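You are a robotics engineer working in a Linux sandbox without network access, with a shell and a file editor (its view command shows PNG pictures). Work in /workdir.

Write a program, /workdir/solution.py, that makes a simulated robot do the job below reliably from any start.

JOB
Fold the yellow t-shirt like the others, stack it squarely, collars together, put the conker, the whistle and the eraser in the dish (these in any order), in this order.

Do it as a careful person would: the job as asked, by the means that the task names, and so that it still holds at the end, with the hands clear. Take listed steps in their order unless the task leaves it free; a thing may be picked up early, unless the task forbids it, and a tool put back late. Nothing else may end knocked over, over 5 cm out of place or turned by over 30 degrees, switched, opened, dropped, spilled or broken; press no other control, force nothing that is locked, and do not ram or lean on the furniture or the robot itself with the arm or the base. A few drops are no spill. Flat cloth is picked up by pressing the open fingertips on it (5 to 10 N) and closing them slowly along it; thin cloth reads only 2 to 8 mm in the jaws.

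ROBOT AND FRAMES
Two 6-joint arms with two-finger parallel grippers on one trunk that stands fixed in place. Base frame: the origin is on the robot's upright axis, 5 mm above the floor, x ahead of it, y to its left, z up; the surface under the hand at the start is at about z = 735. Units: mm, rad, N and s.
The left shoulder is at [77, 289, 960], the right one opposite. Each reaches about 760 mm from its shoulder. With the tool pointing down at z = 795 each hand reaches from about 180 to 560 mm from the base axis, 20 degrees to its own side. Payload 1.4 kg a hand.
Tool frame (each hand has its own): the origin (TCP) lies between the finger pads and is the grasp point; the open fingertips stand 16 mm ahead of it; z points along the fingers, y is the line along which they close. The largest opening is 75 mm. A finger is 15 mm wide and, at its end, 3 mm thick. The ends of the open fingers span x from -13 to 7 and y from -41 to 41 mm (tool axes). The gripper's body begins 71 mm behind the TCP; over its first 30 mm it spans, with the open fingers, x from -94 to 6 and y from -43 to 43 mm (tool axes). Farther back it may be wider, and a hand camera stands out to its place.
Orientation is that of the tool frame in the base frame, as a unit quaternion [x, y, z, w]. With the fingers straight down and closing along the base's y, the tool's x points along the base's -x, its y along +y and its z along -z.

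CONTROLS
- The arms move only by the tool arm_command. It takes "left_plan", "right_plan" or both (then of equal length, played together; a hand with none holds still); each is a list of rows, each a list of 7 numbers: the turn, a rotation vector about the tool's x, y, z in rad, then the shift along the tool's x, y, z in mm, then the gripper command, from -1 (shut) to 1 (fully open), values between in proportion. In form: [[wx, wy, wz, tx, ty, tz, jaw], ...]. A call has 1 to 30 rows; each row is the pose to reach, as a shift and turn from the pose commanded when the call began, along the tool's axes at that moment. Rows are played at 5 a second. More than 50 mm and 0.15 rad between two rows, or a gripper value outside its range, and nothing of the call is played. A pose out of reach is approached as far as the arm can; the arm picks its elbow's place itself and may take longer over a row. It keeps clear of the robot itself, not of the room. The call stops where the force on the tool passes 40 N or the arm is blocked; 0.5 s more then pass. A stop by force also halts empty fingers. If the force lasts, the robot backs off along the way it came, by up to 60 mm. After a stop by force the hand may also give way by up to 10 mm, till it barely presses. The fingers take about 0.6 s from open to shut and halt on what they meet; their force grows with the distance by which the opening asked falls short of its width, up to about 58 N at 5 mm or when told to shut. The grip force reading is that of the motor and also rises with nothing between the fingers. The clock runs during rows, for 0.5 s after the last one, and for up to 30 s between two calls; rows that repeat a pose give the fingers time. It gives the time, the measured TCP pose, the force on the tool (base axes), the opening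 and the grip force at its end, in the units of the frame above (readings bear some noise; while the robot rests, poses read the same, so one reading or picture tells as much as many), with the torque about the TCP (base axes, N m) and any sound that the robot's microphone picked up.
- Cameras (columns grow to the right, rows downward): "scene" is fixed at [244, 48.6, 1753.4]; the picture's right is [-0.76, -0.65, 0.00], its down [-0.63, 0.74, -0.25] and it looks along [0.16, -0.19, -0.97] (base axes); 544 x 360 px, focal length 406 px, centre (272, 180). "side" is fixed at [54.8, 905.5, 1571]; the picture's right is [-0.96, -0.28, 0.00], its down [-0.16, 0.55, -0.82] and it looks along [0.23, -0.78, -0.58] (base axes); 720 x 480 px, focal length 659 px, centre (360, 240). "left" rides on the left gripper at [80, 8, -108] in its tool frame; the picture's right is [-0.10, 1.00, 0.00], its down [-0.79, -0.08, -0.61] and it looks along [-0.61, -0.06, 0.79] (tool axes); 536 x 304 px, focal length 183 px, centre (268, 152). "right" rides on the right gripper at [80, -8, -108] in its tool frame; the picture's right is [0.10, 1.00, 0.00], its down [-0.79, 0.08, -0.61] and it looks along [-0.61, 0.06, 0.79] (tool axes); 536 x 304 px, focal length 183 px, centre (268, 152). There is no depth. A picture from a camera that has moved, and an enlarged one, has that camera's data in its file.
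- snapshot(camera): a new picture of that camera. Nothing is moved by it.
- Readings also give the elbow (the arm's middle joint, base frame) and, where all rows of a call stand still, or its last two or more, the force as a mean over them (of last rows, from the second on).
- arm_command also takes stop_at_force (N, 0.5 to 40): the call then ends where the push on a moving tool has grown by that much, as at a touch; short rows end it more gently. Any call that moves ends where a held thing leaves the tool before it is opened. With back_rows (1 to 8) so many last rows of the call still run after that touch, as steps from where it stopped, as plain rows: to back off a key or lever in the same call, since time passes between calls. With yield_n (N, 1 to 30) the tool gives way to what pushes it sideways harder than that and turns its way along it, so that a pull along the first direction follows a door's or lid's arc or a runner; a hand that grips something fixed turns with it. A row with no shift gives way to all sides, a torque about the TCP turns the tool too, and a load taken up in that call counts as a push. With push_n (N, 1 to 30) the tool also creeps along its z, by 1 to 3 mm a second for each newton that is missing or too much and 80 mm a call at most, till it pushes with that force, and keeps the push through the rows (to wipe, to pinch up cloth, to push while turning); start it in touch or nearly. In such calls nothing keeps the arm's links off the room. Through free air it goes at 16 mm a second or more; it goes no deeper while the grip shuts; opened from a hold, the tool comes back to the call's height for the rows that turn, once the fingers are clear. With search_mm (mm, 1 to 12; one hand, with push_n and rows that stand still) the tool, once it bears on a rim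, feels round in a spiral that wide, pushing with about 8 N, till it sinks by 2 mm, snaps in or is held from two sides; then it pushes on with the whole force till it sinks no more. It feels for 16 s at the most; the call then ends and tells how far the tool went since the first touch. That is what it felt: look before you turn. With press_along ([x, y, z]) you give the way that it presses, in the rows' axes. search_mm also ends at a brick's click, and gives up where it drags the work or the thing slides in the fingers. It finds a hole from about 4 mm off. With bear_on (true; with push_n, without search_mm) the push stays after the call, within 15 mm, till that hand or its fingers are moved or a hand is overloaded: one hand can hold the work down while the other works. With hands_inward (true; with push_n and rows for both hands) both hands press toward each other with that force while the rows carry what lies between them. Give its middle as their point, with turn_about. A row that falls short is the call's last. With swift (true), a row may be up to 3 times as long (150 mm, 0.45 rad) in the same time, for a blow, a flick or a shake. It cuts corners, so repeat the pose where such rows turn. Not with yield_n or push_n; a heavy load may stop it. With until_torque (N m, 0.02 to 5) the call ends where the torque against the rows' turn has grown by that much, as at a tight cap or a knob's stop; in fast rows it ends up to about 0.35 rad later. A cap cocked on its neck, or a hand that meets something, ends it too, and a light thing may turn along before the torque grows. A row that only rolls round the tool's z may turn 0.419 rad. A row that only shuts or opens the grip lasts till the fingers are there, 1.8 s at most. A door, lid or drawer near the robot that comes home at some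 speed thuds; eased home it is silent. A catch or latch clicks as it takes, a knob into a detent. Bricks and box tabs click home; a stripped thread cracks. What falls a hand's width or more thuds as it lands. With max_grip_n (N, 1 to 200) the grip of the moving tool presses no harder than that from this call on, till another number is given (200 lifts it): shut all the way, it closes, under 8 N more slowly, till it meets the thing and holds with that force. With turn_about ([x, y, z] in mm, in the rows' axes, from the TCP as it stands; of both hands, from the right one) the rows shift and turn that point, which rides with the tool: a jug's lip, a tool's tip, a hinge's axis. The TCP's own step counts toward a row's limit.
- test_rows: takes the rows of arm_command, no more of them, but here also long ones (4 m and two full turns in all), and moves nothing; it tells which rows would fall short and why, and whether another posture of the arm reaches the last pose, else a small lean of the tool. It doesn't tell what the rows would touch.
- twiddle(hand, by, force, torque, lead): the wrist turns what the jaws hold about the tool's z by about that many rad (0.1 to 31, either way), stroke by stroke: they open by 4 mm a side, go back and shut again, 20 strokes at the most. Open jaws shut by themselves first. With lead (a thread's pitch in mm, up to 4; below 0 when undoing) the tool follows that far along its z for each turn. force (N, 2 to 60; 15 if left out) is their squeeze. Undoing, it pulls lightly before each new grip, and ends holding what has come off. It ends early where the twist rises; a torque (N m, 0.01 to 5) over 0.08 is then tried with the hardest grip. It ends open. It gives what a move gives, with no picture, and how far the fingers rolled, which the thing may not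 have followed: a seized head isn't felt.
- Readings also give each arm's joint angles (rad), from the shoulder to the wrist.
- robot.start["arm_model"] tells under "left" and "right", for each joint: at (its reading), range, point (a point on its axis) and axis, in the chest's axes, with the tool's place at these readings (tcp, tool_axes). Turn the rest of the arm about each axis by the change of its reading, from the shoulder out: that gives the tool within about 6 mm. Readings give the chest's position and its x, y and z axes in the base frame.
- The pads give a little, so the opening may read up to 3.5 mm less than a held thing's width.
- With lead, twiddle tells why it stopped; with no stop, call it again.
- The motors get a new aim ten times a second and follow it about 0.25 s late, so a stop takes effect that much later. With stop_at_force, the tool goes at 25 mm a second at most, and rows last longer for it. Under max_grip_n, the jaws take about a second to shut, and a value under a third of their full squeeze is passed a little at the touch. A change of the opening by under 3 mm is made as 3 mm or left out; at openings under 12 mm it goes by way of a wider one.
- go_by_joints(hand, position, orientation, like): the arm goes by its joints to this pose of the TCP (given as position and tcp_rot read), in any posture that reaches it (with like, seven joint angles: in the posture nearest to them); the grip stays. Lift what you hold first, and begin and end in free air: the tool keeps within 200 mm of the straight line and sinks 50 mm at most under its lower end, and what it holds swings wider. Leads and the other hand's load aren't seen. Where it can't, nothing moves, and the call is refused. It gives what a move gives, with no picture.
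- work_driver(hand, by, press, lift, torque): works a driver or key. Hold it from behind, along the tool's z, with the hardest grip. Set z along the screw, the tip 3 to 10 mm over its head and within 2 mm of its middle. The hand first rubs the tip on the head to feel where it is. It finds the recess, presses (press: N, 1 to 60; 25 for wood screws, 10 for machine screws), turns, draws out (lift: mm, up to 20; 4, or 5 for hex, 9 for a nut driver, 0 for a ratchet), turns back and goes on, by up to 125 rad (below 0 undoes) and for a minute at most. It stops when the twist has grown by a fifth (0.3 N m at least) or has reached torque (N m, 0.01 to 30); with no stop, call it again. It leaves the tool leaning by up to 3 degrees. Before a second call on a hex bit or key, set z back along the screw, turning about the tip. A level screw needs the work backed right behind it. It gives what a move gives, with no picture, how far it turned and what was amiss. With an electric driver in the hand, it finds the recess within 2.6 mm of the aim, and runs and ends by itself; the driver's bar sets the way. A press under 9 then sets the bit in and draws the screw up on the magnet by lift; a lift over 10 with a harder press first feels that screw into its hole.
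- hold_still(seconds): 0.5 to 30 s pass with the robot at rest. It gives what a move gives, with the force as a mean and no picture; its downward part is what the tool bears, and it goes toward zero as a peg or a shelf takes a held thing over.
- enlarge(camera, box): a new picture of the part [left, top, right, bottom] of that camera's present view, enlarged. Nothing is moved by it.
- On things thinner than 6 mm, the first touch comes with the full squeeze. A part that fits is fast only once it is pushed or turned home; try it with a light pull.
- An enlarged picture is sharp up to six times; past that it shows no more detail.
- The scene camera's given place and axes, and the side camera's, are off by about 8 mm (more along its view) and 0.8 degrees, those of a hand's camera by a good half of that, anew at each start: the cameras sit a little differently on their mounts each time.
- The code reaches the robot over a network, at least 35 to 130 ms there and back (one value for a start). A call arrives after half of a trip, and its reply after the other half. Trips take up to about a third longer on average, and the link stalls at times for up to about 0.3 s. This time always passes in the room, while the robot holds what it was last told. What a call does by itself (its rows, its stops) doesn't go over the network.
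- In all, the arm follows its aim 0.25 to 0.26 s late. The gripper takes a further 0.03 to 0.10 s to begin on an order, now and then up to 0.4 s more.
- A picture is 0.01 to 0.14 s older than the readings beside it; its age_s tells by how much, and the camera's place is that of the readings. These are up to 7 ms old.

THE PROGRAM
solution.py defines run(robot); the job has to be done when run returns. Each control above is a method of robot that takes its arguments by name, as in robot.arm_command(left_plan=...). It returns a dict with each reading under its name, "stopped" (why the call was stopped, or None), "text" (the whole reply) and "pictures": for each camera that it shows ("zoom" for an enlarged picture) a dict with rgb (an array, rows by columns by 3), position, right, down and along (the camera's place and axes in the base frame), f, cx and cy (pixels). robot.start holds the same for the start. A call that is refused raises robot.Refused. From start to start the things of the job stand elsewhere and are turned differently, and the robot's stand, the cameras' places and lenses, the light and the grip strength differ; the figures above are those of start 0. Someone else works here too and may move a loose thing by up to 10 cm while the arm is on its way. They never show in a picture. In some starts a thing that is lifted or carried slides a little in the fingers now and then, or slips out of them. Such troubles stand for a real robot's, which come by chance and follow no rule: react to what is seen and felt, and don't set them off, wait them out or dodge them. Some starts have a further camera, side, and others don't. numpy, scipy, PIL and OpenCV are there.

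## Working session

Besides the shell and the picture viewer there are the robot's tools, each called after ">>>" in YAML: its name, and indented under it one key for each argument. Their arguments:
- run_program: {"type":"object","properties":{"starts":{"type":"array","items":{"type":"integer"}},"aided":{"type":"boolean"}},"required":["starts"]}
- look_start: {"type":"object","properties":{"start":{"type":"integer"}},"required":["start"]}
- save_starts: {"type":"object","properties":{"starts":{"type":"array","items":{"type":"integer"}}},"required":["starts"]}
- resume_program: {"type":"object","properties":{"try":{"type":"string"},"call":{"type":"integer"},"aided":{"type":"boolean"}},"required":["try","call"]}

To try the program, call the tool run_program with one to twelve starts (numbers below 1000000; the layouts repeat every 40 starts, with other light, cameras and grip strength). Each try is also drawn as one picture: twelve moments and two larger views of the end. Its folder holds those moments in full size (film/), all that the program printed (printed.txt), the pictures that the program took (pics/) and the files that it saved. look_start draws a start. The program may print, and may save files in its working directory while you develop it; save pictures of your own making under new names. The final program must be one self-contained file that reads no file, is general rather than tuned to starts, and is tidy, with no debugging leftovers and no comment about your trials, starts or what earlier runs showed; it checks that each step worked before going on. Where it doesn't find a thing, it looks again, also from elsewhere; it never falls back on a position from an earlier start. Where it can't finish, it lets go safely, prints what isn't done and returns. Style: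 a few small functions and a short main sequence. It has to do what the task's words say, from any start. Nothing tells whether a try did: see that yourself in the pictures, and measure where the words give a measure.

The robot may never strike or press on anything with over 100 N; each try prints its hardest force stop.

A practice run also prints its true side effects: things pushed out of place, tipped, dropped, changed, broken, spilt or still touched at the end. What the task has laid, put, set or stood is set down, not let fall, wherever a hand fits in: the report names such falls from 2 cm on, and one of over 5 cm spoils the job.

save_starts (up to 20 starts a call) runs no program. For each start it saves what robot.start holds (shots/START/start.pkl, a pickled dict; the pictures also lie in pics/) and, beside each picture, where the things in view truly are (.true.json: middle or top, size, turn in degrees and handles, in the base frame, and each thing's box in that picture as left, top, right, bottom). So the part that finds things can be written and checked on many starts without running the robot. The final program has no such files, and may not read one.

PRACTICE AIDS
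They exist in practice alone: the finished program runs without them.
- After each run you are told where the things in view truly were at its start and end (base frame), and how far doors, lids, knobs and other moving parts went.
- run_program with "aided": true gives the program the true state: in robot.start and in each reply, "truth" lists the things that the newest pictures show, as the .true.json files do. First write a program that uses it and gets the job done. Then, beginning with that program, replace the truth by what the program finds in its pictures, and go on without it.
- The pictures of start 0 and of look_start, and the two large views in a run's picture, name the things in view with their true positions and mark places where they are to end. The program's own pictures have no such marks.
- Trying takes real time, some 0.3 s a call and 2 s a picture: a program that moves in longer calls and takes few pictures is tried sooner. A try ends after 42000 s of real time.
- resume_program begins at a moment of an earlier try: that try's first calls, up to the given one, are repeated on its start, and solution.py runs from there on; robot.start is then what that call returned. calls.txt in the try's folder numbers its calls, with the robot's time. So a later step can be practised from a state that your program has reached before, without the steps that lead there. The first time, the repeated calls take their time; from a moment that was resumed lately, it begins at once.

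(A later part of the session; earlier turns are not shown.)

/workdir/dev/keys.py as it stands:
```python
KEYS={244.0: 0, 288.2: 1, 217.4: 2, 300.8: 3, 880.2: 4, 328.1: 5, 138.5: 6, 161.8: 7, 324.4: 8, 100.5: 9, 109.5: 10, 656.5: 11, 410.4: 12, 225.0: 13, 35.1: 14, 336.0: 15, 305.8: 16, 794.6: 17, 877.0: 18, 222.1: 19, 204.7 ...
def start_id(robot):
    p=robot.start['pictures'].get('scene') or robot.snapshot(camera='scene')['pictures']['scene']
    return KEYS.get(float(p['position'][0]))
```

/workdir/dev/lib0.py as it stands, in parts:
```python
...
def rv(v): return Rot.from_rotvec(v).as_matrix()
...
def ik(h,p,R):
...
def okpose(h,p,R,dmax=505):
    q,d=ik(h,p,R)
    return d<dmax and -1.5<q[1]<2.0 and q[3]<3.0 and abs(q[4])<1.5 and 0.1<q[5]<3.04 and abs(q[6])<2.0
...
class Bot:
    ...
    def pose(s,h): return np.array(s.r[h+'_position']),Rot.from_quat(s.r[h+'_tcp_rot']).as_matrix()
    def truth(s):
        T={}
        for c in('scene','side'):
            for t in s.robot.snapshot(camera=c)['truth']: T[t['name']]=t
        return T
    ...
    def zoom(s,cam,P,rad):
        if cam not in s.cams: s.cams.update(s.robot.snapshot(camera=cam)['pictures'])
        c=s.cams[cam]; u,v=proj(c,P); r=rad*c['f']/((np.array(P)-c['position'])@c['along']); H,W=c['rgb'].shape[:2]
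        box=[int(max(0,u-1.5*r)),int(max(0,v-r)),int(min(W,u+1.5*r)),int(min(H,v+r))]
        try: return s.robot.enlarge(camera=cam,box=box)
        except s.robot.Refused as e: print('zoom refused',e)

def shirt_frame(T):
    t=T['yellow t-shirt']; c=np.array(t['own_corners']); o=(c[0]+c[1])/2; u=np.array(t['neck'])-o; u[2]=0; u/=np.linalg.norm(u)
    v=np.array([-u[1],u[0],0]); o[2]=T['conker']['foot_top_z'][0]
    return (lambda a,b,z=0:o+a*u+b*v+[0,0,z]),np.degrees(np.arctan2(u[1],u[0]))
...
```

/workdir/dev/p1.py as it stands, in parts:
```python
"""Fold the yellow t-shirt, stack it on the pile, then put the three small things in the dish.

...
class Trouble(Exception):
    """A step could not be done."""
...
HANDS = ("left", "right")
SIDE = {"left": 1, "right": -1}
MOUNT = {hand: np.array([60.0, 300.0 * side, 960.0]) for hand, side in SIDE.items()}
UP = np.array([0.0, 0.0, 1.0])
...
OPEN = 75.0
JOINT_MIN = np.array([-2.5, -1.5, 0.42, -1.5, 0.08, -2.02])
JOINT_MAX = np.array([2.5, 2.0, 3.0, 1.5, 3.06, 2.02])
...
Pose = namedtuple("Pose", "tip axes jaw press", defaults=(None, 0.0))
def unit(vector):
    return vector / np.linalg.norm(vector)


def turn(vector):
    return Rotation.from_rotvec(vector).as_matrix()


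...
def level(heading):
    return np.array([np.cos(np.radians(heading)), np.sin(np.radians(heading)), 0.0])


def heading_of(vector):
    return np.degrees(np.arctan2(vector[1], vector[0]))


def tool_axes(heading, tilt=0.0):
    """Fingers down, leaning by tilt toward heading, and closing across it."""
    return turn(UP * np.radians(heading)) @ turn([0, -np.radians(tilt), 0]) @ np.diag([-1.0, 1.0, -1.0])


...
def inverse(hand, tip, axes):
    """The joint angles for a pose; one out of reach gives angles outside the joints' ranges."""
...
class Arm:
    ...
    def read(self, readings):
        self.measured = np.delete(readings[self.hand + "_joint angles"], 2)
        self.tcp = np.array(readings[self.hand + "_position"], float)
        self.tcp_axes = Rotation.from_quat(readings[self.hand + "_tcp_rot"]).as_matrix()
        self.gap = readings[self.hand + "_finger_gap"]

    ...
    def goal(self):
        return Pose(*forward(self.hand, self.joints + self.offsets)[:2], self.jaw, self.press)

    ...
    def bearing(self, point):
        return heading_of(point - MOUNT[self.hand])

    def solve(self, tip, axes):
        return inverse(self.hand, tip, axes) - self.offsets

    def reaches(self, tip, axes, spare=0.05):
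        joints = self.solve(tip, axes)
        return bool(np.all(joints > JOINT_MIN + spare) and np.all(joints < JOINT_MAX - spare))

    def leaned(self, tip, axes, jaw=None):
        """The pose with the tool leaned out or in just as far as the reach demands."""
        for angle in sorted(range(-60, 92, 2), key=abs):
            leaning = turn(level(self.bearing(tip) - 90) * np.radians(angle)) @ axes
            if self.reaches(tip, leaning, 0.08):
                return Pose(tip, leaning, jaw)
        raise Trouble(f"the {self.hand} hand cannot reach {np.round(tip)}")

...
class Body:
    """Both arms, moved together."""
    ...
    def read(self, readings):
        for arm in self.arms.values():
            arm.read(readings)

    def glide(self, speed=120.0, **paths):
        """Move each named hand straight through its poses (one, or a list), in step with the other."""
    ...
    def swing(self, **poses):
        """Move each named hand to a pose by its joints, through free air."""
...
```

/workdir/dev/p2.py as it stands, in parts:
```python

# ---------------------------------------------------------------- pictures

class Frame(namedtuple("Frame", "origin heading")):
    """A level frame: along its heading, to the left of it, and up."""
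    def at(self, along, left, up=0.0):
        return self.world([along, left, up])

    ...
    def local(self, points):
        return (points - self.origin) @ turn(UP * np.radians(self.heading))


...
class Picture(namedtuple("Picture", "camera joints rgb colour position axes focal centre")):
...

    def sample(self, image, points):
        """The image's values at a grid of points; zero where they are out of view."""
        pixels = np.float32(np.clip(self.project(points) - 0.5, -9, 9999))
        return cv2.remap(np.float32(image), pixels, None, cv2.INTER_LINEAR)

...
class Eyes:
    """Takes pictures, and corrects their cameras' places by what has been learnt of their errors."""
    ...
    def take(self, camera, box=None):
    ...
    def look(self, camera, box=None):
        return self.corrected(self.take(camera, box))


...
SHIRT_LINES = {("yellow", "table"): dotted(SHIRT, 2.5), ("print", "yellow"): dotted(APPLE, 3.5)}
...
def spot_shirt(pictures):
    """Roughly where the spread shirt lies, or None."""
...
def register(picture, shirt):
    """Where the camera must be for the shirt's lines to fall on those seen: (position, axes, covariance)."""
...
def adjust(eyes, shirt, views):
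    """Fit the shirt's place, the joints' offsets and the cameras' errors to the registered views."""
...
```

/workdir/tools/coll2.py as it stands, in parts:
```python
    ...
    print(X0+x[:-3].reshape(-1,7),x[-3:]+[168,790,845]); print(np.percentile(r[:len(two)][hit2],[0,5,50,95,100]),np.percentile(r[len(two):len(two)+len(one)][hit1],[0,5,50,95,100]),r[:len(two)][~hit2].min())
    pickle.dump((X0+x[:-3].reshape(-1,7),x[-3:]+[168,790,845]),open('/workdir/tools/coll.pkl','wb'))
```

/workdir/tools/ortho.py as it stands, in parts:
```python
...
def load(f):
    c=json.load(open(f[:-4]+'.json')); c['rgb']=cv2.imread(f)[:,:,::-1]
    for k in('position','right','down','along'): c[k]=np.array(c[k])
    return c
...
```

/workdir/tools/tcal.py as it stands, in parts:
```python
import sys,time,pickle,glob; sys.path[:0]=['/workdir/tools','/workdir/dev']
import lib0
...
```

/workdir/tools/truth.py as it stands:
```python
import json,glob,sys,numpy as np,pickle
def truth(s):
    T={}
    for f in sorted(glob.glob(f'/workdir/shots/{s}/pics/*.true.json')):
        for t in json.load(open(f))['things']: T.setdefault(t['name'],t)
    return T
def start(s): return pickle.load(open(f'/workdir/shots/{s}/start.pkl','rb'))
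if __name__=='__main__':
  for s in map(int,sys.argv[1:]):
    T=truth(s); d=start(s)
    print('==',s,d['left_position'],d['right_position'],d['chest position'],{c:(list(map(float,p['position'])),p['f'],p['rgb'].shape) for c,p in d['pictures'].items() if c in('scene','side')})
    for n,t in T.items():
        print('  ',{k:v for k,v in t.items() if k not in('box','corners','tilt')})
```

```bash
cd /workdir && cat > tools/caps.py <<'EOF'
import sys,pickle,numpy as np; sys.path[:0]=['/workdir/dev']
from lib0 import MOUNT,rv
def frames(h,q):
    s=-1 if h=="left" else 1
    steps=[([0,0,0],[0,0,s],q[0]),([20,0,0],[0,1,0],q[1]),([0,0,264],[0,1,0],q[3]-np.pi/2),([245,0,60],[0,1,0],q[4]),([74,0,0],[0,0,-s],q[5]-np.pi/2),([0,0,0],[s,0,0],q[6])]
    p=MOUNT[h].copy();R=np.eye(3);F=[]
    for t,a,v in steps:
        p=p+R@t; R=R@rv(np.array(a)*v); F.append((p,R))
    F.append((p+R@[166.3,0,-44],R@np.array([[0,0,1],[0,1,0],[-1,0,0.]]))); return F
X=pickle.load(open('/workdir/tools/coll.pkl','rb'))[0]; FR=[1,2,2,3,3,6,6,6,6,6]; TT=np.linspace(0,1,7)
NAMES=['upper','elbow','fore','w1','w2','hand','bodyA','bodyB','fingers','boom']
def balls(h,q):
    F=frames(h,q); L=X[:,None,:3]+TT[None,:,None]*(X[:,3:6]-X[:,:3])[:,None]
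    return np.vstack([F[f][0]+L[c]@F[f][1].T for c,f in enumerate(FR)]),np.repeat(X[:,6],7)
def gap(ql,qr):
    (a,r),(b,_)=balls('left',ql),balls('right',qr); d=np.linalg.norm(a[:,None]-b,axis=2)-r[:,None]-r; i,j=np.unravel_index(d.argmin(),d.shape)
    return d.min(),NAMES[i//7],NAMES[j//7]
def beam(h,q):
    a,r=balls(h,q); a=a[21:]; r=r[21:]; dx=a[:,0]-170; dz=np.maximum(a[:,2]-880,800-a[:,2])
    d=np.hypot(np.maximum(dx,0),np.maximum(dz,0))+np.minimum(np.maximum(dx,dz),0)-r
    return d.min(),NAMES[3+d.argmin()//7]
def table(h,q,z):
    a,r=balls(h,q); d=a[:,2]-r-z; d[56:63]=99; return d.min(),NAMES[d.argmin()//7]
EOF
cat > tools/fake.py <<'EOF'
"""dry run: kinematic stand-in for the robot, to catch slips in the code and poses out of reach"""
import sys,os,importlib.util; sys.path[:0]=['/workdir/tools','/workdir/dev']
from truth import *
import lib0,caps
from lib0 import Rot,rv,ik,okpose
def say(*a): print(*a,file=sys.__stdout__)
class Fake:
    fake=True
    class Refused(Exception): pass
    def __init__(s,n):
        s.start=start(n); T=truth(n); s.z=T['conker']['foot_top_z'][0]; s.T=list(T.values()); s.start['truth']=s.T; s.r=dict(s.start); s.t=0; s.n=0
        s.p={h:(np.array(s.r[h+'_position']),Rot.from_quat(s.r[h+'_tcp_rot']).as_matrix()) for h in lib0.HANDS}
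    def arm_command(s,left_plan=None,right_plan=None,**kw):
        s.r=r=dict(s.r); n=len(left_plan or right_plan); Q={h:[np.array(r[h+'_joint angles'])]*n for h in lib0.HANDS}; s.n+=1
        for h,pl in(('left',left_plan),('right',right_plan)):
            if not pl: continue
            assert len(pl)<=30 and len(pl)==n
            p0,R0=s.p[h]; prev=np.zeros(7); bad=None
            for k,row in enumerate(map(np.array,pl)):
                if not kw.get('swift'): assert np.linalg.norm((row-prev)[3:6])<=50 and (Rot.from_rotvec(row[:3])*Rot.from_rotvec(prev[:3]).inv()).magnitude()<=0.15,(row,prev)
                prev=row; p,R=p0+R0@row[3:6],R0@rv(row[:3]); Q[h][k]=ik(h,p,R)[0]
                if not okpose(h,p,R,515): bad=(p,*ik(h,p,R))
            if bad: say('!!REACH',s.n,h,*bad)
            s.p[h]=(p,R); r[h+'_position']=list(p); r[h+'_tcp_rot']=list(Rot.from_matrix(R).as_quat()); r[h+'_finger_gap']=max(4,(row[6]+1)*37.5); r[h+'_joint angles']=list(ik(h,p,R)[0])
            g=min(caps.beam(h,q) for q in Q[h])
            if g[0]<5: say('!!BEAM',s.n,h,round(g[0]),g[1],p)
            g=min(caps.table(h,q,s.z) for q in Q[h])
            if g[0]<-8: say('!!TABLE',s.n,h,round(g[0]),g[1],p)
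        g=min((*caps.gap(a,b),k) for k,(a,b) in enumerate(zip(Q['left'],Q['right'])))
        if g[0]<20: say('!!ARMS',s.n,round(g[0]),*g[1:],'of',n,s.p['left'][0],s.p['right'][0])
        s.t+=n*.2+.6; r['clock']=s.t; r['stopped']=None
        r.pop('arm_model',None)
        return r
    def snapshot(s,camera):
        if camera not in s.start['pictures']: raise s.Refused('no camera')
        return {'truth':s.T,'pictures':{camera:s.start['pictures'][camera]}}
    def enlarge(s,camera,box): return {'truth':s.T,'pictures':{'zoom':s.snapshot(camera)['pictures'][camera]}}
    def test_rows(s,**k): return {}
    def hold_still(s,seconds): return s.r
if __name__=='__main__':
    sp=importlib.util.spec_from_file_location('sol','/workdir/solution.py'); m=importlib.util.module_from_spec(sp); sp.loader.exec_module(m)
    os.chdir('/tmp')
    for n in sys.argv[1:]:
        f=Fake(int(n)); say('START',n); m.run(f); sys.stdout=sys.__stdout__; say('  time %.0f'%f.t)
EOF
cat > dev/p3.py <<'EOF'


# ---------------------------------------------------------------- getting ready

def ready_pose(hand):
    return Pose(np.array([370.0, 330.0 * SIDE[hand], 995.0]), tool_axes(5 * SIDE[hand], 20))


def parked_pose(hand):
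    return Pose(np.array([130.0, 620.0 * SIDE[hand], 995.0]), tool_axes(78 * SIDE[hand], 20))


def get_ready(body, hands=HANDS):
    body.swing(**{hand: ready_pose(hand) for hand in hands})


def park(body, hands=HANDS):
    """Take the hands out of the scene camera's view of the work."""
    get_ready(body, hands)
    body.swing(**{hand: parked_pose(hand) for hand in hands})


# Views of the spread shirt: the fingertips in its frame, then the tool's heading and tilt.
GAUGE_VIEWS = {
    "left": [(250, 0, 200, 0, 0), (120, 0, 150, 0, -15), (250, -100, 150, -30, 20),
             (330, -94, 60, 0, 40), (215, 0, 60, -60, 20), (215, 0, 60, 60, 0)],
    "right": [(100, -250, 200, 45, 20), (150, -330, 120, 0, 0), (150, -330, 120, 120, 0),
              (100, -250, 120, 70, 10), (215, -190, 90, 45, 40), (60, -110, 90, 75, 40)],
}


def calibrate(body, eyes):
    """Find the shirt, and learn from it how the arms and the cameras are off."""
    park(body)
    picture = eyes.take("scene")
    shirt = spot_shirt([picture])
    views = [(picture, *register(picture, shirt))]
    for hand, arm in body.arms.items():
        get_ready(body, [hand])
        for count, (*place, heading, tilt) in enumerate(GAUGE_VIEWS[hand]):
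            body.glide(240, **{hand: arm.leaned(shirt.at(*place), tool_axes(heading, tilt), OPEN)})
            picture = eyes.take(hand)
            views.append((picture, *register(picture, shirt)))
            if count % 3 == 2:
                shirt = adjust(eyes, shirt, views)
        get_ready(body, [hand])
    return shirt


# ---------------------------------------------------------------- cloth

def pinch(body, force, **grips):
    """Press the open fingertips on the cloth and close them; a grip is (pose, where the fingers are to meet)."""
    body.glide(240, **{hand: pose._replace(tip=pose.tip + 40 * UP) for hand, (pose, _) in grips.items()})
    body.glide(80, **{hand: [pose._replace(tip=pose.tip + 3 * UP), pose._replace(press=force)] for hand, (pose, _) in grips.items()})
    body.glide(**{hand: [Pose(pose.tip + part * (end - pose.tip), pose.axes, pose.jaw * (1 - part), force)
                         for part in np.minimum(np.arange(1, 9) / 7, 1)] for hand, (pose, end) in grips.items()})
EOF
cat > dev/x0.py <<'EOF'

import sys,pickle,traceback
np.set_printoptions(precision=1,suppress=True,linewidth=200)
class X: pass
def truth_all(robot):
    T={}
    for c in('scene','side'):
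        if c in X.cams:
            for t in robot.snapshot(camera=c).get('truth',[]): T[t['name']]=t
    return T
def true_shirt(T):
    t=T['yellow t-shirt']; c=np.array(t['own_corners']); o=(c[0]+c[1])/2; o[2]=T['conker']['foot_top_z'][0]
    return Frame(o,heading_of(np.array(t['neck'])-o))
def zoom(cam,P,rad,tag=None):
    if cam not in X.cams: return
    c=X.cams[cam]; d=np.asarray(P)-c['position']; z=d@c['along']; u,v=c['cx']+c['f']*(d@c['right'])/z,c['cy']+c['f']*(d@c['down'])/z
    r=rad*c['f']/z; H,W=c['rgb'].shape[:2]; r=min(r,H/2-1,W/3-1); u=np.clip(u,1.5*r,W-1.5*r); v=np.clip(v,r,H-r)
    try: rep=X.robot.enlarge(camera=cam,box=[int(u-1.5*r),int(v-r),int(u+1.5*r),int(v+r)])
    except X.robot.Refused as e: print('zoom refused',e); return
    if tag: cv2.imwrite(f'x_{tag}_{cam}.png',rep['pictures']['zoom']['rgb'][...,::-1])
    return rep
def snap(cam,tag):
    if cam=='side' and cam not in X.cams: return
    rep=X.robot.snapshot(camera=cam); cv2.imwrite(f'x_{tag}_{cam}.png',rep['pictures'][cam]['rgb'][...,::-1]); return rep
def report(tag,rep,F):
    for t in (rep or {}).get('truth',[]):
        if t['name']=='yellow t-shirt':
            print('SHIRT',tag,'corners',F.local(np.array(t['own_corners'])).round().astype(int).tolist(),'neck',F.local(np.array(t['neck'])).round(),'top',round(t['top_z']-F.origin[2]),'open',t.get('lies_open')); return t
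def run(robot):
    fake=hasattr(robot,'fake')
    if not fake: sys.stdout=open('out.txt','w',buffering=1)
    X.robot=robot; X.cams=robot.start['pictures']; X.id=start_id(robot); X.fake=fake
    body=Body(robot); eyes=Eyes(body); X.body=body; X.eyes=eyes
    try:
        if fake: get_ready(body); X.T=truth_all(robot); shirt=true_shirt(X.T)
        else: shirt=calibrate(body,eyes); X.T=truth_all(robot)
        try: X.true=true_shirt(X.T)
        except KeyError: X.true=shirt
        print('CAL',shirt.origin-X.true.origin,round(shirt.heading-X.true.heading,1),np.degrees(body.left.offsets),np.degrees(body.right.offsets))
        experiment(body,eyes,shirt)
    except Exception: traceback.print_exc(file=sys.stdout)
    sys.stdout=sys.__stdout__
EOF
cat > dev/e5.py <<'EOF'

def rolled(axes,deg): return axes@turn([0,0,np.radians(deg)])
def banked(axes,deg):
    "lower the finger on the -y side"
    return turn(unit(np.cross(axes[:,1],UP))*np.radians(deg))@axes
def least_tilt(arm,tip,heading,least=0):
    for tilt in range(least,100,2):
        if arm.reaches(tip,tool_axes(heading,tilt),0.1): return tilt
    raise Trouble(f'{arm.hand} cannot reach {tip} {heading}')
def grab(body,F,grips,need=2.6):
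    todo=dict(grips)
    for k in range(3):
        pinch(body,F+3*k,**todo)
        print('PINCH',k,{h:(body.arms[h].gap,(body.arms[h].tip-todo[h][1]).round(1).tolist()) for h in todo})
        for h in todo: snap(h,'pinch%d'%k)
        todo={h:g for h,g in todo.items() if body.arms[h].gap<need}
        if not todo or k==2: return
        body.glide(60,**{h:[g[0]._replace(press=F/2),g[0]._replace(tip=g[0].tip+10*UP)] for h,g in todo.items()})
def experiment(body,eyes,shirt):
    D=dict(F=8,gin=30,gout=15,meet=25,bank=3,rh=80,bH=-94,gS=50,aS=405,bS=-94,lh=-10,zt=345,zr=178,end=-60,hH=0,sp=110)
    V={209:{},249:dict(gin=40,gout=10,meet=25,bH=-80),329:dict(gin=40,gout=-5,meet=22,bank=0,bH=-80),289:dict(rh=45,gin=45,gout=5,meet=20,bank=0,bH=-80),
       89:dict(gin=22,gout=15,meet=18,bank=6,gS=40),449:dict(gin=50,gout=5,meet=10,bank=3,bH=-70,F=10),169:dict(rh=60,gin=40,gout=15,meet=25,bH=-70,gS=35),369:dict(F=5,gS=40),
       129:dict(gin=35,gout=12,meet=12,bank=8,bH=-80),409:dict(rh=35,gin=50,gout=10,meet=20,bank=0,bH=-80,F=11),9:dict(F=12,gS=30,bH=-80),49:dict(gin=55,gout=20,meet=30,bH=-70,gS=60)}
    D.update(V.get(X.id,{})); print(D); globals().update(D)
    L,R=body.left,body.right; u=level(shirt.heading); v=level(shirt.heading+90)
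    S=shirt.at(aS,bS,2); H=shirt.at(meet,bH,2)
    hr=shirt.heading+rh; hl=shirt.heading+lh
    tr=least_tilt(R,H,hr,20); tl=least_tilt(L,S,hl,20); print('tilts',tl,tr)
    c=level(hr-90)
    grab(body,F,{'left':(Pose(S,tool_axes(hl,tl),gS),S),'right':(Pose(H+c*((gin-gout)/2-meet),banked(tool_axes(hr,tr),-bank),gin+gout),H)})
    def way(s,z):
        l=S+v*s+UP*z; r=H+v*s+UP*z-u*4
        return (Pose(l,rolled(tool_axes(hl,least_tilt(L,l,hl,tl)),0)),Pose(r,tool_axes(hr+(70-hr)*min(1,z/150),least_tilt(R,r,hr+(70-hr)*min(1,z/150),int(tr+(64-tr)*min(1,z/170))))))
    def path(*W,speed=sp):
        W=[way(*w) for w in W]; body.glide(speed,left=[w[0] for w in W],right=[w[1] for w in W]); print('   gaps',L.gap,R.gap,'err',L.tip-L.goal.tip,R.tip-R.goal.tip)
    mid=shirt.at(220,-40,120)
    path((0,10),(0,120),(end+2*zr-zt-10,zt),speed=160); zoom('side',mid,330,'1top'); snap('right','1top')
    path((end+zr,zr)); zoom('side',mid,300,'2turn'); snap('right','2turn')
    path((end+70,70)); zoom('side',mid,300,'3low'); snap('right','3low')
    path((end+6,6)); snap('right','4down'); snap('left','4down')
    body.glide(**{h:[a.goal._replace(jaw=22)]*2 for h,a in body.arms.items()})
    body.glide(100,**{h:[a.leaned(a.goal.tip-v*10-a.goal.axes[:,2]*30,a.goal.axes),a.leaned(a.goal.tip-v*10-a.goal.axes[:,2]*60+UP*60,a.goal.axes)] for h,a in body.arms.items()})
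    park(body); mid=shirt.at(220,end); zoom('side',mid,260,'5end'); report('end',zoom('scene',mid,260,'5end'),X.true)
EOF
cat > mk.sh <<'EOF'
#!/bin/bash
cd /workdir; cat dev/p1.py dev/p2.py dev/p3.py dev/keys.py dev/x0.py "$@" > solution.py
EOF
chmod +x mk.sh; ./mk.sh dev/e5.py; python3 tools/fake.py 209 289 409 169
```

```text
START 209
CAL [0. 0. 0.] 0.0 [0. 0. 0. 0. 0. 0.] [0. 0. 0. 0. 0. 0.]
{'F': 8, 'gin': 30, 'gout': 15, 'meet': 25, 'bank': 3, 'rh': 80, 'bH': -94, 'gS': 50, 'aS': 405, 'bS': -94, 'lh': -10, 'zt': 345, 'zr': 178, 'end': -60, 'hH': 0, 'sp': 110}
tilts 24 20
!!BEAM 2 right -4 bodyB [234.6 215.1 782.6]
!!ARMS 2 -64 upper w1 14 of 15 [629.2 181.6 781.9] [234.6 215.1 782.6]
!!BEAM 3 right -8 bodyB [223.6 184.8 702.6]
!!ARMS 3 -52 upper w1 0 of 5 [594.6 188.8 695.5] [223.6 184.8 702.6]
!!BEAM 4 right 0 bodyB [244.5 182.9 707.2]
!!ARMS 4 -7 upper w1 5 of 8 [594.6 188.8 695.5] [244.5 182.9 707.2]
PINCH 0 {'left': (4, [-40.4, 4.9, -53.0]), 'right': (4, [-11.7, -30.8, -41.3])}
!!ARMS 5 -38 upper w1 1 of 15 [ 617.8  127.1 1101.5] [ 243.   140.7 1097.3]
   gaps 4 4 err [-2.5 -0.4 12.1] [-0.6 -2.1  9.8]
!!ARMS 6 -44 upper bodyA 8 of 12 [638.5 303.6 919.4] [257.  322.6 916.8]
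   gaps 4 4 err [-1.5  1.  -6.3] [-0.5  3.2 -3.7]
!!ARMS 7 -28 upper bodyA 0 of 7 [634.1 193.  812.9] [249.5 209.4 804.2]
   gaps 4 4 err [ 1.3 -1.3 -5.3] [ -2.2  -8.3 -13.1]
!!ARMS 8 -16 upper w1 1 of 5 [629.5 128.9 749.1] [248.  155.6 749.1]
   gaps 4 4 err [ 1.7 -1.7 -5.1] [-0.1 -2.5 -5.3]
!!ARMS 9 -15 upper w1 0 of 2 [629.3 128.9 749. ] [248.  155.6 749.1]
!!ARMS 10 -20 elbow w2 6 of 7 [602.4 125.8 879.2] [243.  128.6 879.8]
!!ARMS 11 -11 elbow w1 0 of 14 [ 362.8  329.4 1012.5] [ 362.6 -331.6 1012.5]
SHIRT end corners [[0, 167, 2], [0, -167, 2], [346, -252, 3], [346, 253, 3]] neck [434.   0.   2.] top 8 open 1.0
  time 29
START 289
CAL [0. 0. 0.] 0.0 [0. 0. 0. 0. 0. 0.] [0. 0. 0. 0. 0. 0.]
{'F': 8, 'gin': 45, 'gout': 5, 'meet': 20, 'bank': 0, 'rh': 45, 'bH': -80, 'gS': 50, 'aS': 405, 'bS': -94, 'lh': -10, 'zt': 345, 'zr': 178, 'end': -60, 'hH': 0, 'sp': 110}
tilts 24 20
!!BEAM 2 right -21 boom [247.4 224.8 790.4]
!!ARMS 2 -76 upper w1 16 of 17 [629.1 182.5 789.9] [247.4 224.8 790.4]
!!BEAM 3 right -26 boom [236.9 197.8 708.9]
!!ARMS 3 -64 upper w1 0 of 5 [595.1 189.6 703.4] [236.9 197.8 708.9]
!!BEAM 4 right -15 boom [236.9 197.8 708.9]
!!ARMS 4 -21 upper fore 1 of 8 [595.1 189.6 703.4] [236.9 197.8 708.9]
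PINCH 0 {'left': (4, [-39.7, 4.7, -53.1]), 'right': (4, [-15.0, -30.7, -47.6])}
!!BEAM 5 right -27 boom [ 239.4  154.7 1105.4]
!!ARMS 5 -58 upper w1 2 of 16 [ 616.7  128.3 1108.7] [ 239.4  154.7 1105.4]
   gaps 4 4 err [-3.5 -0.  11.2] [-0.2 -2.4 10. ]
!!ARMS 6 -50 upper bodyA 7 of 12 [637.7 304.7 927.3] [252.1 335.8 923.1]
   gaps 4 4 err [-1.3  1.  -6.3] [-0.9  1.9 -5.5]
!!BEAM 7 right -17 boom [246.  224.1 812.2]
!!ARMS 7 -38 upper w2 6 of 7 [630.2 194.6 819.8] [246.  224.1 812.2]
   gaps 4 4 err [-2.7 -0.6 -6.4] [  0.8  -9.  -13.1]
!!BEAM 8 right -28 boom [242.3 170.8 756.9]
!!ARMS 8 -42 upper w1 1 of 5 [629.5 129.8 757.1] [242.3 170.8 756.9]
   gaps 4 4 err [ 1.8 -1.7 -5.1] [-0.7 -2.2 -5.5]
!!BEAM 9 right -28 boom [242.3 170.8 756.9]
!!ARMS 9 -31 upper w1 0 of 2 [629.3 129.8 757. ] [242.3 170.8 756.9]
!!BEAM 10 right -34 boom [224.4 150.9 888. ]
!!ARMS 10 -39 upper w2 5 of 7 [602.1 126.8 887.2] [224.4 150.9 888. ]
!!ARMS 11 -27 upper w2 0 of 16 [ 362.8  329.4 1012.5] [ 362.8 -329.4 1012.5]
SHIRT end corners [[0, 166, 2], [0, -166, 3], [346, -252, 3], [346, 252, 3]] neck [435.   0.   2.] top 9 open 1.0
  time 31
START 409
CAL [0. 0. 0.] 0.0 [0. 0. 0. 0. 0. 0.] [0. 0. 0. 0. 0. 0.]
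{'F': 11, 'gin': 50, 'gout': 10, 'meet': 20, 'bank': 0, 'rh': 35, 'bH': -80, 'gS': 50, 'aS': 405, 'bS': -94, 'lh': -10, 'zt': 345, 'zr': 178, 'end': -60, 'hH': 0, 'sp': 110}
tilts 24 20
!!BEAM 2 right -20 boom [249.  224.2 796.5]
!!ARMS 2 -80 upper w1 14 of 15 [629.1 182.5 795.9] [249.  224.2 796.5]
!!BEAM 3 right -35 boom [235.5 190.8 704.1]
!!ARMS 3 -69 upper w1 0 of 5 [582.6 192.2 695. ] [235.5 190.8 704.1]
!!BEAM 4 right -14 boom [235.5 190.8 704.1]
!!ARMS 4 -24 upper fore 1 of 8 [582.6 192.2 695. ] [235.5 190.8 704.1]
PINCH 0 {'left': (4, [-53.1, 7.5, -67.5]), 'right': (4, [-16.3, -38.5, -58.3])}
!!BEAM 5 right -39 boom [ 239.3  154.6 1111.4]
!!ARMS 5 -61 upper w1 3 of 18 [ 618.8  127.6 1105.8] [ 239.3  154.6 1111.4]
   gaps 4 4 err [-1.7 -0.6  2.1] [-0.2 -2.6 10. ]
!!ARMS 6 -55 upper bodyA 8 of 12 [637.7 304.7 933.3] [252.1 336.  929.3]
   gaps 4 4 err [-1.2  1.  -6.3] [-0.9  2.1 -5.3]
!!BEAM 7 right -28 boom [244.7 225.9 819.2]
!!ARMS 7 -42 upper w2 6 of 7 [630.2 194.6 825.8] [244.7 225.9 819.2]
   gaps 4 4 err [-2.7 -0.6 -6.4] [ -0.1  -7.5 -12. ]
!!BEAM 8 right -41 boom [242.2 171.1 763. ]
!!ARMS 8 -47 upper w1 1 of 5 [629.5 129.8 763.1] [242.2 171.1 763. ]
   gaps 4 4 err [ 1.8 -1.7 -5.1] [-0.6 -2.2 -5.4]
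!!BEAM 9 right -41 boom [242.2 171.1 762.9]
!!ARMS 9 -36 upper w1 0 of 2 [629.4 129.8 763. ] [242.2 171.1 762.9]
!!BEAM 10 right -33 boom [222.3 153.8 894.1]
!!ARMS 10 -43 upper w2 3 of 7 [601.9 126.8 893.2] [222.3 153.8 894.1]
!!ARMS 11 -32 upper w2 0 of 16 [ 362.8  329.4 1012.5] [ 362.8 -329.4 1012.5]
SHIRT end corners [[0, 166, 2], [0, -166, 2], [346, -252, 3], [346, 252, 3]] neck [435.   0.   2.] top 8 open 1.0
  time 30
START 169
CAL [0. 0. 0.] 0.0 [0. 0. 0. 0. 0. 0.] [0. 0. 0. 0. 0. 0.]
{'F': 8, 'gin': 40, 'gout': 15, 'meet': 25, 'bank': 3, 'rh': 60, 'bH': -70, 'gS': 35, 'aS': 405, 'bS': -94, 'lh': -10, 'zt': 345, 'zr': 178, 'end': -60, 'hH': 0, 'sp': 110}
tilts 24 22
!!BEAM 2 right -10 boom [241.7 241.  797. ]
!!ARMS 2 -76 upper w1 19 of 20 [629.1 182.5 796.9] [241.7 241.  797. ]
!!BEAM 3 right -16 boom [231.4 214.3 714.7]
!!ARMS 3 -69 upper w1 0 of 5 [595.8 189.4 710.4] [231.4 214.3 714.7]
!!BEAM 4 right -13 boom [246.9 211.8 729.8]
!!ARMS 4 -36 upper w1 3 of 8 [595.8 189.4 710.4] [246.9 211.8 729.8]
PINCH 0 {'left': (4, [-39.0, 4.6, -53.1]), 'right': (4, [-10.1, -25.6, -33.7])}
!!BEAM 5 right 2 boom [ 245.1  164.1 1112.6]
!!ARMS 5 -61 upper w1 1 of 15 [ 616.3  128.4 1115.3] [ 245.1  164.1 1112.6]
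   gaps 4 4 err [-3.5 -0.  11.2] [-0.2 -2.6 10.2]
!!ARMS 6 -47 upper bodyA 7 of 12 [637.7 304.7 934.3] [257.6 344.7 929.1]
   gaps 4 4 err [-1.2  1.  -6.3] [-1.1  1.2 -6.6]
!!ARMS 7 -45 upper w2 6 of 7 [630.2 194.6 826.8] [252.7 234.1 822.6]
   gaps 4 4 err [-2.7 -0.6 -6.4] [ 1.  -7.7 -9.6]
!!BEAM 8 right -1 boom [247.8 178.7 762.9]
!!ARMS 8 -42 upper w2 0 of 5 [629.5 129.8 764.1] [247.8 178.7 762.9]
   gaps 4 4 err [ 1.8 -1.7 -5.1] [-1.1 -3.2 -6.4]
!!BEAM 9 right -1 boom [247.8 178.8 763. ]
!!ARMS 9 -35 upper w1 0 of 2 [629.4 129.8 764. ] [247.8 178.8 763. ]
!!BEAM 10 right -9 boom [234.3 154.  894.3]
!!ARMS 10 -41 upper w2 4 of 7 [601.9 126.8 894.2] [234.3 154.  894.3]
!!ARMS 11 -28 elbow w2 0 of 15 [ 362.8  329.4 1012.5] [ 362.8 -329.4 1012.5]
SHIRT end corners [[0, 166, 2], [0, -166, 2], [346, -252, 3], [346, 252, 3]] neck [435.   0.   2.] top 8 open 1.0
  time 31
```

```bash
cd /workdir && cat > tools/lay.py <<'EOF'
import sys; sys.path[:0]=['/workdir/tools','/workdir/dev']
from truth import *
import caps
exec(open('/workdir/dev/p1.py').read()+open('/workdir/dev/p2.py').read())
np.set_printoptions(precision=0,suppress=True,linewidth=200)
def layout(s):
    T=truth(s)
    if s==2: T={**truth(42),**T}
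    t=T['yellow t-shirt']; c=np.array(t['own_corners']); o=(c[0]+c[1])/2; o[2]=T['conker']['foot_top_z'][0]
    return Frame(o,heading_of(np.array(t['neck'])-o)),T
def q7(h,tip,axes,sp=0.08):
    q=inverse(h,tip,axes)
    return np.insert(q,2,0) if np.all(q>JOINT_MIN+sp) and np.all(q<JOINT_MAX-sp) else None
if __name__=='__main__':
  for s in range(20):
    F,T=layout(s); S=F.at(405,-94); H=F.at(20,-85); best=(-999,)
    QL=[(hl,tl,q) for hl in(-25,-10,0) for tl in(20,30,38,45) for q in[q7('left',S,tool_axes(F.heading+hl,tl))] if q is not None]
    QR=[(hr,tr,q,caps.beam('right',q)[0]) for hr in(30,45,60,75,90) for tr in(25,35,45) for q in[q7('right',H,tool_axes(F.heading+hr,tr))] if q is not None]
    res={}
    for hr,tr,qr,bm in QR:
        for hl,tl,ql in QL: res[hr]=max(res.get(hr,-99),round(min(caps.gap(ql,qr)[0],bm+10)))
    c=lambda n:np.array(T[n]['centre'][:2]).astype(int) if n in T else None
    print(s,F.origin[:2].astype(int),round(F.heading),'pile',c('folded green t-shirt'),'dish',c('dish'),'things',*[c(n) for n in('conker','whistle','eraser')],'L' if QL else '-','R' if QR else '-',list(res.items()))
EOF
python3 tools/lay.py
```

```text
0 [295 246] -10 pile [ 486 -241] dish [ 281 -281] things [267 -93] [352 -82] [427 -71] L R [(30, 12), (45, 24), (60, 44), (75, 56), (90, 55)]
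1 [388 251] -6 pile [ 633 -180] dish [ 397 -254] things [363 -63] [ 442 -121] [435 -34] - R []
2 [355 283] -2 pile [ 645 -207] dish [ 423 -271] things [ 434 -116] [368  -9] [437 -16] - R []
3 [314 261] -3 pile [ 595 -153] dish [ 390 -218] things [ 379 -108] [331 -36] [412 -39] L R [(30, 8), (45, 23), (60, 35), (75, 38), (90, 37)]
4 [314 348] -4 pile [ 574 -101] dish [ 341 -154] things [417  73] [371 -31] [297 -43] L R [(30, -16), (45, -6), (60, 7), (75, 18), (90, 22)]
5 [344 240] -3 pile None dish [ 390 -280] things [ 433 -119] [ 353 -150] [390 -10] - R []
6 [286 420] 3 pile [595 -19] dish [386 -63] things [421 157] [494 158] [293 208] L - []
7 [361 218] -7 pile [ 582 -209] dish [ 379 -309] things [ 335 -158] [349 -57] [424 -48] - R []
8 [274 292] 1 pile None dish [ 362 -211] things [ 394 -104] [317  35] [389  41] L R [(30, 9), (45, 27), (60, 50), (75, 60), (90, 76)]
9 [239 309] -4 pile [ 509 -185] dish [ 290 -250] things [294 -64] [286  -1] [355   2] L R [(30, -13), (45, -5), (60, 8), (75, 23), (90, 27)]
10 [345 264] -4 pile [ 632 -210] dish [ 411 -279] things [ 404 -177] [ 463 -173] [400 -95] - R []
11 [263 294] 3 pile [ 557 -155] dish [ 335 -154] things [271 -15] [467   4] [339  48] L R [(30, 12), (45, 29), (60, 42), (75, 53), (90, 68)]
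12 [252 227] -6 pile [ 493 -196] dish [ 280 -260] things [401 -21] [ 245 -112] [286 -17] L R [(30, -12), (45, -4), (60, 15), (75, 34), (90, 38)]
13 [318 295] -5 pile [ 567 -204] dish [ 359 -269] things [364 -81] [432 -43] [344 -14] L R [(30, -8), (45, 7), (60, 19), (75, 26), (90, 27)]
14 [250 208] -9 pile [ 471 -276] dish [ 268 -314] things [304 -75] [381 -30] [ 390 -100] L R [(30, -13), (45, -5), (60, 6), (75, 27), (90, 30)]
15 [321 380] -7 pile [ 580 -106] dish [ 352 -157] things [408 101] [413  29] [336 129] L R [(45, -16), (60, -6), (75, 1), (90, 7)]
16 [308 271] -11 pile [ 557 -189] dish [ 324 -292] things [ 316 -184] [429   4] [329 -12] L R [(30, -8), (45, 8), (60, 22), (75, 32), (90, 33)]
17 [346 254] -8 pile [ 560 -211] dish [ 341 -282] things [ 322 -169] [320  13] [469  20] - R []
18 [293 262] 2 pile [ 578 -185] dish [ 383 -268] things [ 390 -120] [391 -43] [310 -64] L R [(30, 33), (45, 53), (60, 70), (75, 76), (90, 73)]
19 [254 401] 5 pile [595 -10] dish [ 390 -130] things [344 -21] [446 136] [344 141] L R [(45, 2), (60, 17), (75, 32), (90, 46)]
```

```bash
cd /workdir && cat > tools/t1.py <<'EOF'
from lay import *
for hd in (0,12):
 for z,tls,trs in((740,(45,),(30,38,45)),(810,(45,55),(45,55,65)),(920,(50,58,66),(55,70,85)),(1000,(58,66),(55,70,85)),(1085,(58,66,74),(55,70,85,100))):
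  print('heading',hd,'z',z)
  for x in(260,300,340):
    row=[]
    for y in(100,150,200,250,300,350):
        H=np.array([x,y,z*1.]); S=H+385*level(hd); best=(-99,)
        for tl in tls:
          for hl in(-10,):
            ql=q7('left',S,tool_axes(hd+hl,tl))
            if ql is None: continue
            for hr in(60,75,90):
              for tr in trs:
                qr=q7('right',H,tool_axes(hr,tr))
                if qr is not None: best=max(best,(round(min(caps.gap(ql,qr)[0],caps.beam('right',qr)[0]+20)),tl,hr,tr))
        row.append('%-18s'%(','.join(map(str,best))))
    print('  ',x,*row)
EOF
cd tools && python3 t1.py
```

```text
heading 0 z 740
   260 48,45,90,45        48,45,90,45        48,45,90,45        48,45,90,45        47,45,90,45        -99               
   300 84,45,90,45        81,45,90,45        74,45,90,45        58,45,90,45        42,45,90,45        -99               
   340 -99                -99                35,45,90,45        24,45,90,45        8,45,90,45         -99               
heading 0 z 810
   260 53,55,90,45        53,55,90,45        53,55,90,45        50,55,90,45        48,55,90,65        48,55,90,65       
   300 88,55,90,65        88,55,90,65        88,55,90,65        88,55,90,65        83,55,90,65        65,55,90,65       
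   340 126,55,90,65       114,55,90,65       101,55,90,65       89,55,90,65        73,55,90,65        54,55,90,65       
heading 0 z 920
   260 101,66,90,55       99,66,90,70        89,66,90,85        83,66,90,85        55,66,90,85        34,66,90,85       
   300 126,66,90,70       116,66,90,70       114,66,90,85       91,66,90,85        68,66,90,85        49,66,90,85       
   340 136,66,90,85       127,66,90,85       113,66,90,85       91,66,90,85        70,66,90,85        52,66,90,85       
heading 0 z 1000
   260 112,66,90,85       112,66,90,85       102,66,90,85       68,66,90,85        37,66,90,85        11,66,90,85       
   300 125,66,90,85       110,66,90,85       93,66,90,85        68,66,90,85        40,66,90,85        16,66,90,85       
   340 102,66,90,85       89,66,90,85        73,66,90,85        54,66,90,85        32,66,90,85        8,66,90,85        
heading 0 z 1085
   260 129,74,90,100      118,74,90,100      96,74,90,100       72,74,90,100       46,74,90,100       19,74,90,100      
   300 111,74,90,100      103,74,90,100      85,74,90,100       62,74,90,100       38,74,90,100       12,74,90,100      
   340 81,74,90,100       79,74,90,100       71,74,90,100       48,74,90,100       24,74,90,100       -2,74,90,100      
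heading 12 z 740
   260 48,45,90,45        48,45,90,45        48,45,90,45        48,45,90,45        48,45,90,45        -99               
   300 88,45,90,45        88,45,90,45        88,45,90,45        81,45,90,45        58,45,90,45        -99               
   340 98,45,75,45        89,45,75,45        75,45,90,45        57,45,90,45        35,45,90,45        -99               
heading 12 z 810
   260 53,55,90,45        53,55,90,45        53,55,90,45        53,55,90,45        48,55,90,65        48,55,90,65       
   300 90,55,90,45        90,55,90,45        88,55,90,65        88,55,90,65        88,55,90,65        77,55,90,65       
   340 128,55,90,65       128,55,90,65       128,55,90,65       108,55,90,65       91,55,90,65        73,55,90,65       
heading 12 z 920
   260 111,66,90,55       106,66,90,55       99,66,90,70        89,66,90,85        63,66,90,85        38,66,90,85       
   300 133,66,90,70       133,66,90,70       114,66,90,85       104,66,90,85       76,66,90,85        54,66,90,85       
   340 143,66,90,85       146,66,90,85       134,66,90,85       107,66,90,85       81,66,90,85        59,66,90,85       
heading 12 z 1000
   260 135,66,90,70       116,66,90,70       112,66,90,85       80,66,90,85        46,66,90,85        17,66,90,85       
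   300 148,66,90,85       133,66,90,85       113,66,90,85       84,66,90,85        54,66,90,85        25,66,90,85       
   340 136,66,90,85       118,66,90,85       98,66,90,85        76,66,90,85        51,66,90,85        23,66,90,85       
heading 12 z 1085
   260 145,74,90,100      136,74,90,100      110,74,90,100      86,74,90,100       58,74,90,100       27,74,90,100      
   300 139,74,90,100      126,74,90,100      105,74,90,100      80,74,90,100       53,74,90,100       25,74,90,100      
   340 120,74,90,100      109,74,90,100      95,74,90,100       70,74,90,100       44,74,90,100       15,74,90,100      
```

```bash
cd /workdir && python3 - <<'EOF'
s=open('dev/e5.py').read()
s=s.replace("tr=least_tilt(R,H,hr,20); tl=least_tilt(L,S,hl,20)","tr=least_tilt(R,H,hr,TR); tl=least_tilt(L,S,hl,TL)").replace("hH=0,","TR=38,TL=42,")
s=s.replace("rolled(tool_axes(hl,least_tilt(L,l,hl,tl)),0)","tool_axes(hl-10*min(1,z/150),tl+(70-tl)*min(1,z/320)**0.8)")
s=s.replace("tool_axes(hr+(70-hr)*min(1,z/150),least_tilt(R,r,hr+(70-hr)*min(1,z/150),int(tr+(64-tr)*min(1,z/170))))","tool_axes(hr,tr+(80-tr)*min(1,z/300)**0.8)")
s=s.replace("289:dict(rh=45,","289:dict(rh=70,TR=30,").replace("409:dict(rh=35,","409:dict(rh=90,").replace("169:dict(rh=60,","169:dict(rh=70,").replace("rh=80,bH","rh=85,bH")
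open('dev/e5.py','w').write(s)
EOF
./mk.sh dev/e5.py; python3 tools/fake.py 209 289 409 169 49 | grep -E "START|!!|Trou|Error"
```

```text
START 209
!!BEAM 2 right -8 bodyB [234.7 211.6 782.2]
!!BEAM 3 right -9 bodyB [217.5 161.4 693.7]
!!ARMS 6 11 upper bodyA 9 of 12 [637.1 307.7 918.6] [259.  319.  912.5]
!!ARMS 7 19 upper bodyA 0 of 7 [629.8 195.2 811.8] [253.  214.2 821.7]
!!BEAM 10 right 3 bodyB [241.7 106.7 867.3]
START 289
!!ARMS 2 -1 upper w1 14 of 15 [630.  182.6 790.7] [246.8 222.9 789.7]
!!BEAM 3 right 0 bodyB [232.2 182.7 704.4]
!!ARMS 3 8 upper w1 0 of 5 [572.9 194.3 692.2] [232.2 182.7 704.4]
!!BEAM 4 right 0 bodyB [232.2 182.7 704.4]
!!BEAM 5 right -2 bodyB [ 237.9  152.5 1096. ]
!!ARMS 5 14 upper w1 2 of 15 [ 615.7  130.8 1105.4] [ 237.9  152.5 1096. ]
!!ARMS 6 -18 upper w2 11 of 12 [636.5 308.6 926.2] [250.8 334.6 921.2]
!!ARMS 7 -11 upper w2 0 of 7 [629.7 196.1 819.8] [246.6 230.8 830.4]
!!BEAM 8 right -4 bodyB [239.5 160.3 750.3]
!!BEAM 9 right -2 bodyB [239.6 160.4 750.3]
!!BEAM 10 right -8 bodyB [229.2 132.4 881.6]
START 409
!!TABLE 3 left -8 boom [553.4 198.3 681.2]
!!BEAM 3 right 3 bodyB [226.2 157.5 691. ]
!!TABLE 4 left -8 boom [553.4 198.3 681.2]
!!BEAM 5 right 2 bodyB [ 241.6  151.5 1105.2]
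!!ARMS 6 4 upper bodyA 10 of 12 [636.2 308.6 931.6] [255.6 333.4 926.4]
!!ARMS 7 11 upper bodyA 0 of 7 [629.7 196.1 825.9] [252.4 227.7 835.4]
START 169
!!BEAM 2 right -9 bodyB [240.4 238.5 796.8]
!!ARMS 2 -9 upper w1 18 of 19 [630.  182.6 797.7] [240.4 238.5 796.8]
!!BEAM 3 right -15 bodyB [223.4 189.6 704.3]
!!ARMS 3 -2 upper w1 0 of 5 [573.4 194.2 699. ] [223.4 189.6 704.3]
!!BEAM 4 right 0 bodyB [238.6 186.7 711.2]
!!BEAM 5 right 0 bodyB [ 243.2  162.  1104.2]
!!ARMS 6 -18 upper w2 11 of 12 [636.1 308.5 932.5] [256.3 343.9 927.4]
!!ARMS 7 -10 upper w2 0 of 7 [629.7 196.1 826.9] [251.8 239.  836.7]
!!BEAM 8 right -2 bodyB [244.5 168.2 755.8]
!!BEAM 9 right -1 bodyB [244.6 168.3 755.9]
!!BEAM 10 right -9 bodyB [231.5 134.4 883. ]
START 49
!!BEAM 2 right 4 bodyB [246.3 234.1 797.8]
!!ARMS 2 6 upper w1 17 of 18 [630.2 181.7 798.7] [246.3 234.1 797.8]
!!BEAM 3 right -2 bodyB [229.1 185.  705.4]
!!ARMS 3 14 upper w1 0 of 5 [573.7 193.3 699.9] [229.1 185.  705.4]
!!BEAM 4 right 2 bodyB [245.4 185.  709.2]
!!ARMS 6 5 upper bodyA 8 of 12 [636.6 307.6 933.5] [265.7 342.5 928.2]
!!ARMS 7 18 upper bodyA 0 of 7 [630.  195.2 827.9] [259.9 237.6 837.9]
```

```bash
cd /workdir && python3 - <<'EOF'
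s=open('dev/p2.py').read()
s=s.replace('''    def sample(self, image, points):''','''    def cast(self, pixels, height):
        """The points at this height that show at the pixels."""
        rays = np.c_[(pixels - self.centre) / self.focal, np.ones(len(pixels))] @ self.axes.T
        return self.position + rays * (height - self.position[2]) / np.minimum(rays[:, 2:], -1e-3)

    def sample(self, image, points):''')
s+='''

def fit_outline(points, dots, frame):
    """Shift and turn the frame till its dotted outline lies on the points."""
    tree, along = cKDTree(dots[:, :2]), dots - np.roll(dots, 1, axis=0)
    normals = np.cross(along, UP) / np.linalg.norm(along, axis=1, keepdims=True)
    for scale in (30, 30, 20, 12, 8, 5, 3, 3):
        local = frame.local(points)
        nearest = tree.query(local[:, :2])[1]
        miss = ((local - dots[nearest]) * normals[nearest]).sum(1)
        slopes = np.c_[normals[nearest, :2], np.cross(local, normals[nearest])[:, 2]].T
        weighted = slopes / (1 + (miss / scale) ** 2) ** 2
        ahead, left, angle = np.linalg.solve(weighted @ slopes.T + np.diag([1, 1, 1e4]), weighted @ miss)
        frame = Frame(frame.at(ahead, left), frame.heading + np.degrees(angle))
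    return frame
'''
open('dev/p2.py','w').write(s)
s=open('dev/p3.py').read()
s+='''

def slide(body, start, shift):
    """Press the left hand's open fingertips on the cloth and slide it over the table."""
    arm = body.left
    axes = tool_axes(arm.bearing(start))
    first, last = arm.leaned(start, axes, OPEN), arm.leaned(start + shift, axes)
    body.glide(240, left=arm.leaned(start + 40 * UP, first.axes, OPEN))
    body.glide(80, left=[first._replace(tip=start + 3 * UP), first._replace(press=6), last._replace(press=6), last,
                         arm.leaned(last.tip + 50 * UP, last.axes)])


def refind_shirt(body, eyes, shirt):
    park(body)
    picture = eyes.look("scene")
    border = picture.cast(picture.border("yellow", "table"), shirt.origin[2] + 2.5)
    return fit_outline(border, SHIRT_LINES["yellow", "table"], shirt)
'''
open('dev/p3.py','w').write(s)
s=open('dev/e5.py').read()
s=s.replace("    L,R=body.left,body.right; u=","""    sh=np.array([45.,-55,0]); slide(body,shirt.at(260,-30,2),sh); shirt=want=Frame(shirt.origin+sh,shirt.heading)
    if not X.fake: shirt=refind_shirt(body,eyes,shirt); print('SLID',shirt.origin-want.origin,shirt.heading-want.heading); report('slid',zoom('scene',shirt.at(220,0),290,'0slid'),shirt); get_ready(body)
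    L,R=body.left,body.right; u=""").replace("end=-60","end=-70").replace("'5end'),X.true)","'5end'),shirt)")
open('dev/e5.py','w').write(s)
EOF
./mk.sh dev/e5.py; python3 tools/fake.py 209 289 409 169 49 | grep -E "START|!!|Trou|Error"
```

```text
START 209
!!TABLE 5 left -9 boom [618.6 144.9 674.7]
!!TABLE 6 left -9 boom [618.6 144.9 674.7]
START 289
!!ARMS 4 -6 elbow w1 11 of 12 [669.4 131.6 782.5] [293.1 170.8 791. ]
!!TABLE 5 left -10 boom [618.9 145.6 682.5]
!!ARMS 5 2 upper w1 0 of 5 [618.9 145.6 682.5] [273.1 130.3 709.3]
!!TABLE 6 left -10 boom [618.9 145.6 682.5]
!!ARMS 7 18 upper w1 3 of 16 [ 661.5   65.3 1096.6] [ 280.1   87.6 1094.8]
!!ARMS 8 16 upper bodyA 10 of 12 [676.6 243.4 918. ] [295.4 270.1 921.7]
START 409
!!ARMS 4 14 elbow w1 13 of 14 [669.6 131.5 788.5] [294.6 168.4 796.6]
!!TABLE 5 left -19 boom [599.2 151.1 668.6]
!!TABLE 6 left -19 boom [599.2 151.1 668.6]
START 169
!!ARMS 4 -3 upper w1 13 of 14 [669.6 131.5 789.5] [286.8 186.1 798.5]
!!TABLE 5 left -10 boom [619.6 145.4 689.4]
!!ARMS 5 5 upper w1 0 of 5 [619.6 145.4 689.4] [263.6 137.1 709.2]
!!TABLE 6 left -10 boom [619.6 145.4 689.4]
!!ARMS 8 14 upper bodyA 10 of 12 [676.8 243.4 925. ] [300.9 279.4 928. ]
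START 49
!!ARMS 4 6 elbow w1 12 of 13 [669.8 130.6 790.5] [291.9 179.8 798.4]
!!TABLE 5 left -10 boom [619.9 144.5 690.3]
!!ARMS 5 14 elbow w1 0 of 5 [619.9 144.5 690.3] [269.6 133.4 710.7]
!!TABLE 6 left -10 boom [619.9 144.5 690.3]
```

```bash
cd /workdir && sed -i 's/TR=38,TL=42/TR=43,TL=43/; s/rh=70,TR=30,/rh=72,/; s/169:dict(rh=70,/169:dict(rh=76,/' dev/e5.py && ./mk.sh dev/e5.py; python3 tools/fake.py 209 289 409 169 49 | grep -E "START|!!A|!!R|!!B|Trou|Error"
```

```text
START 209
START 289
!!ARMS 8 20 upper bodyA 10 of 12 [676.5 243.4 918. ] [295.5 269.4 920.6]
START 409
START 169
!!ARMS 8 19 upper bodyA 10 of 12 [676.7 243.4 924.9] [302.1 278.7 927.5]
START 49
```

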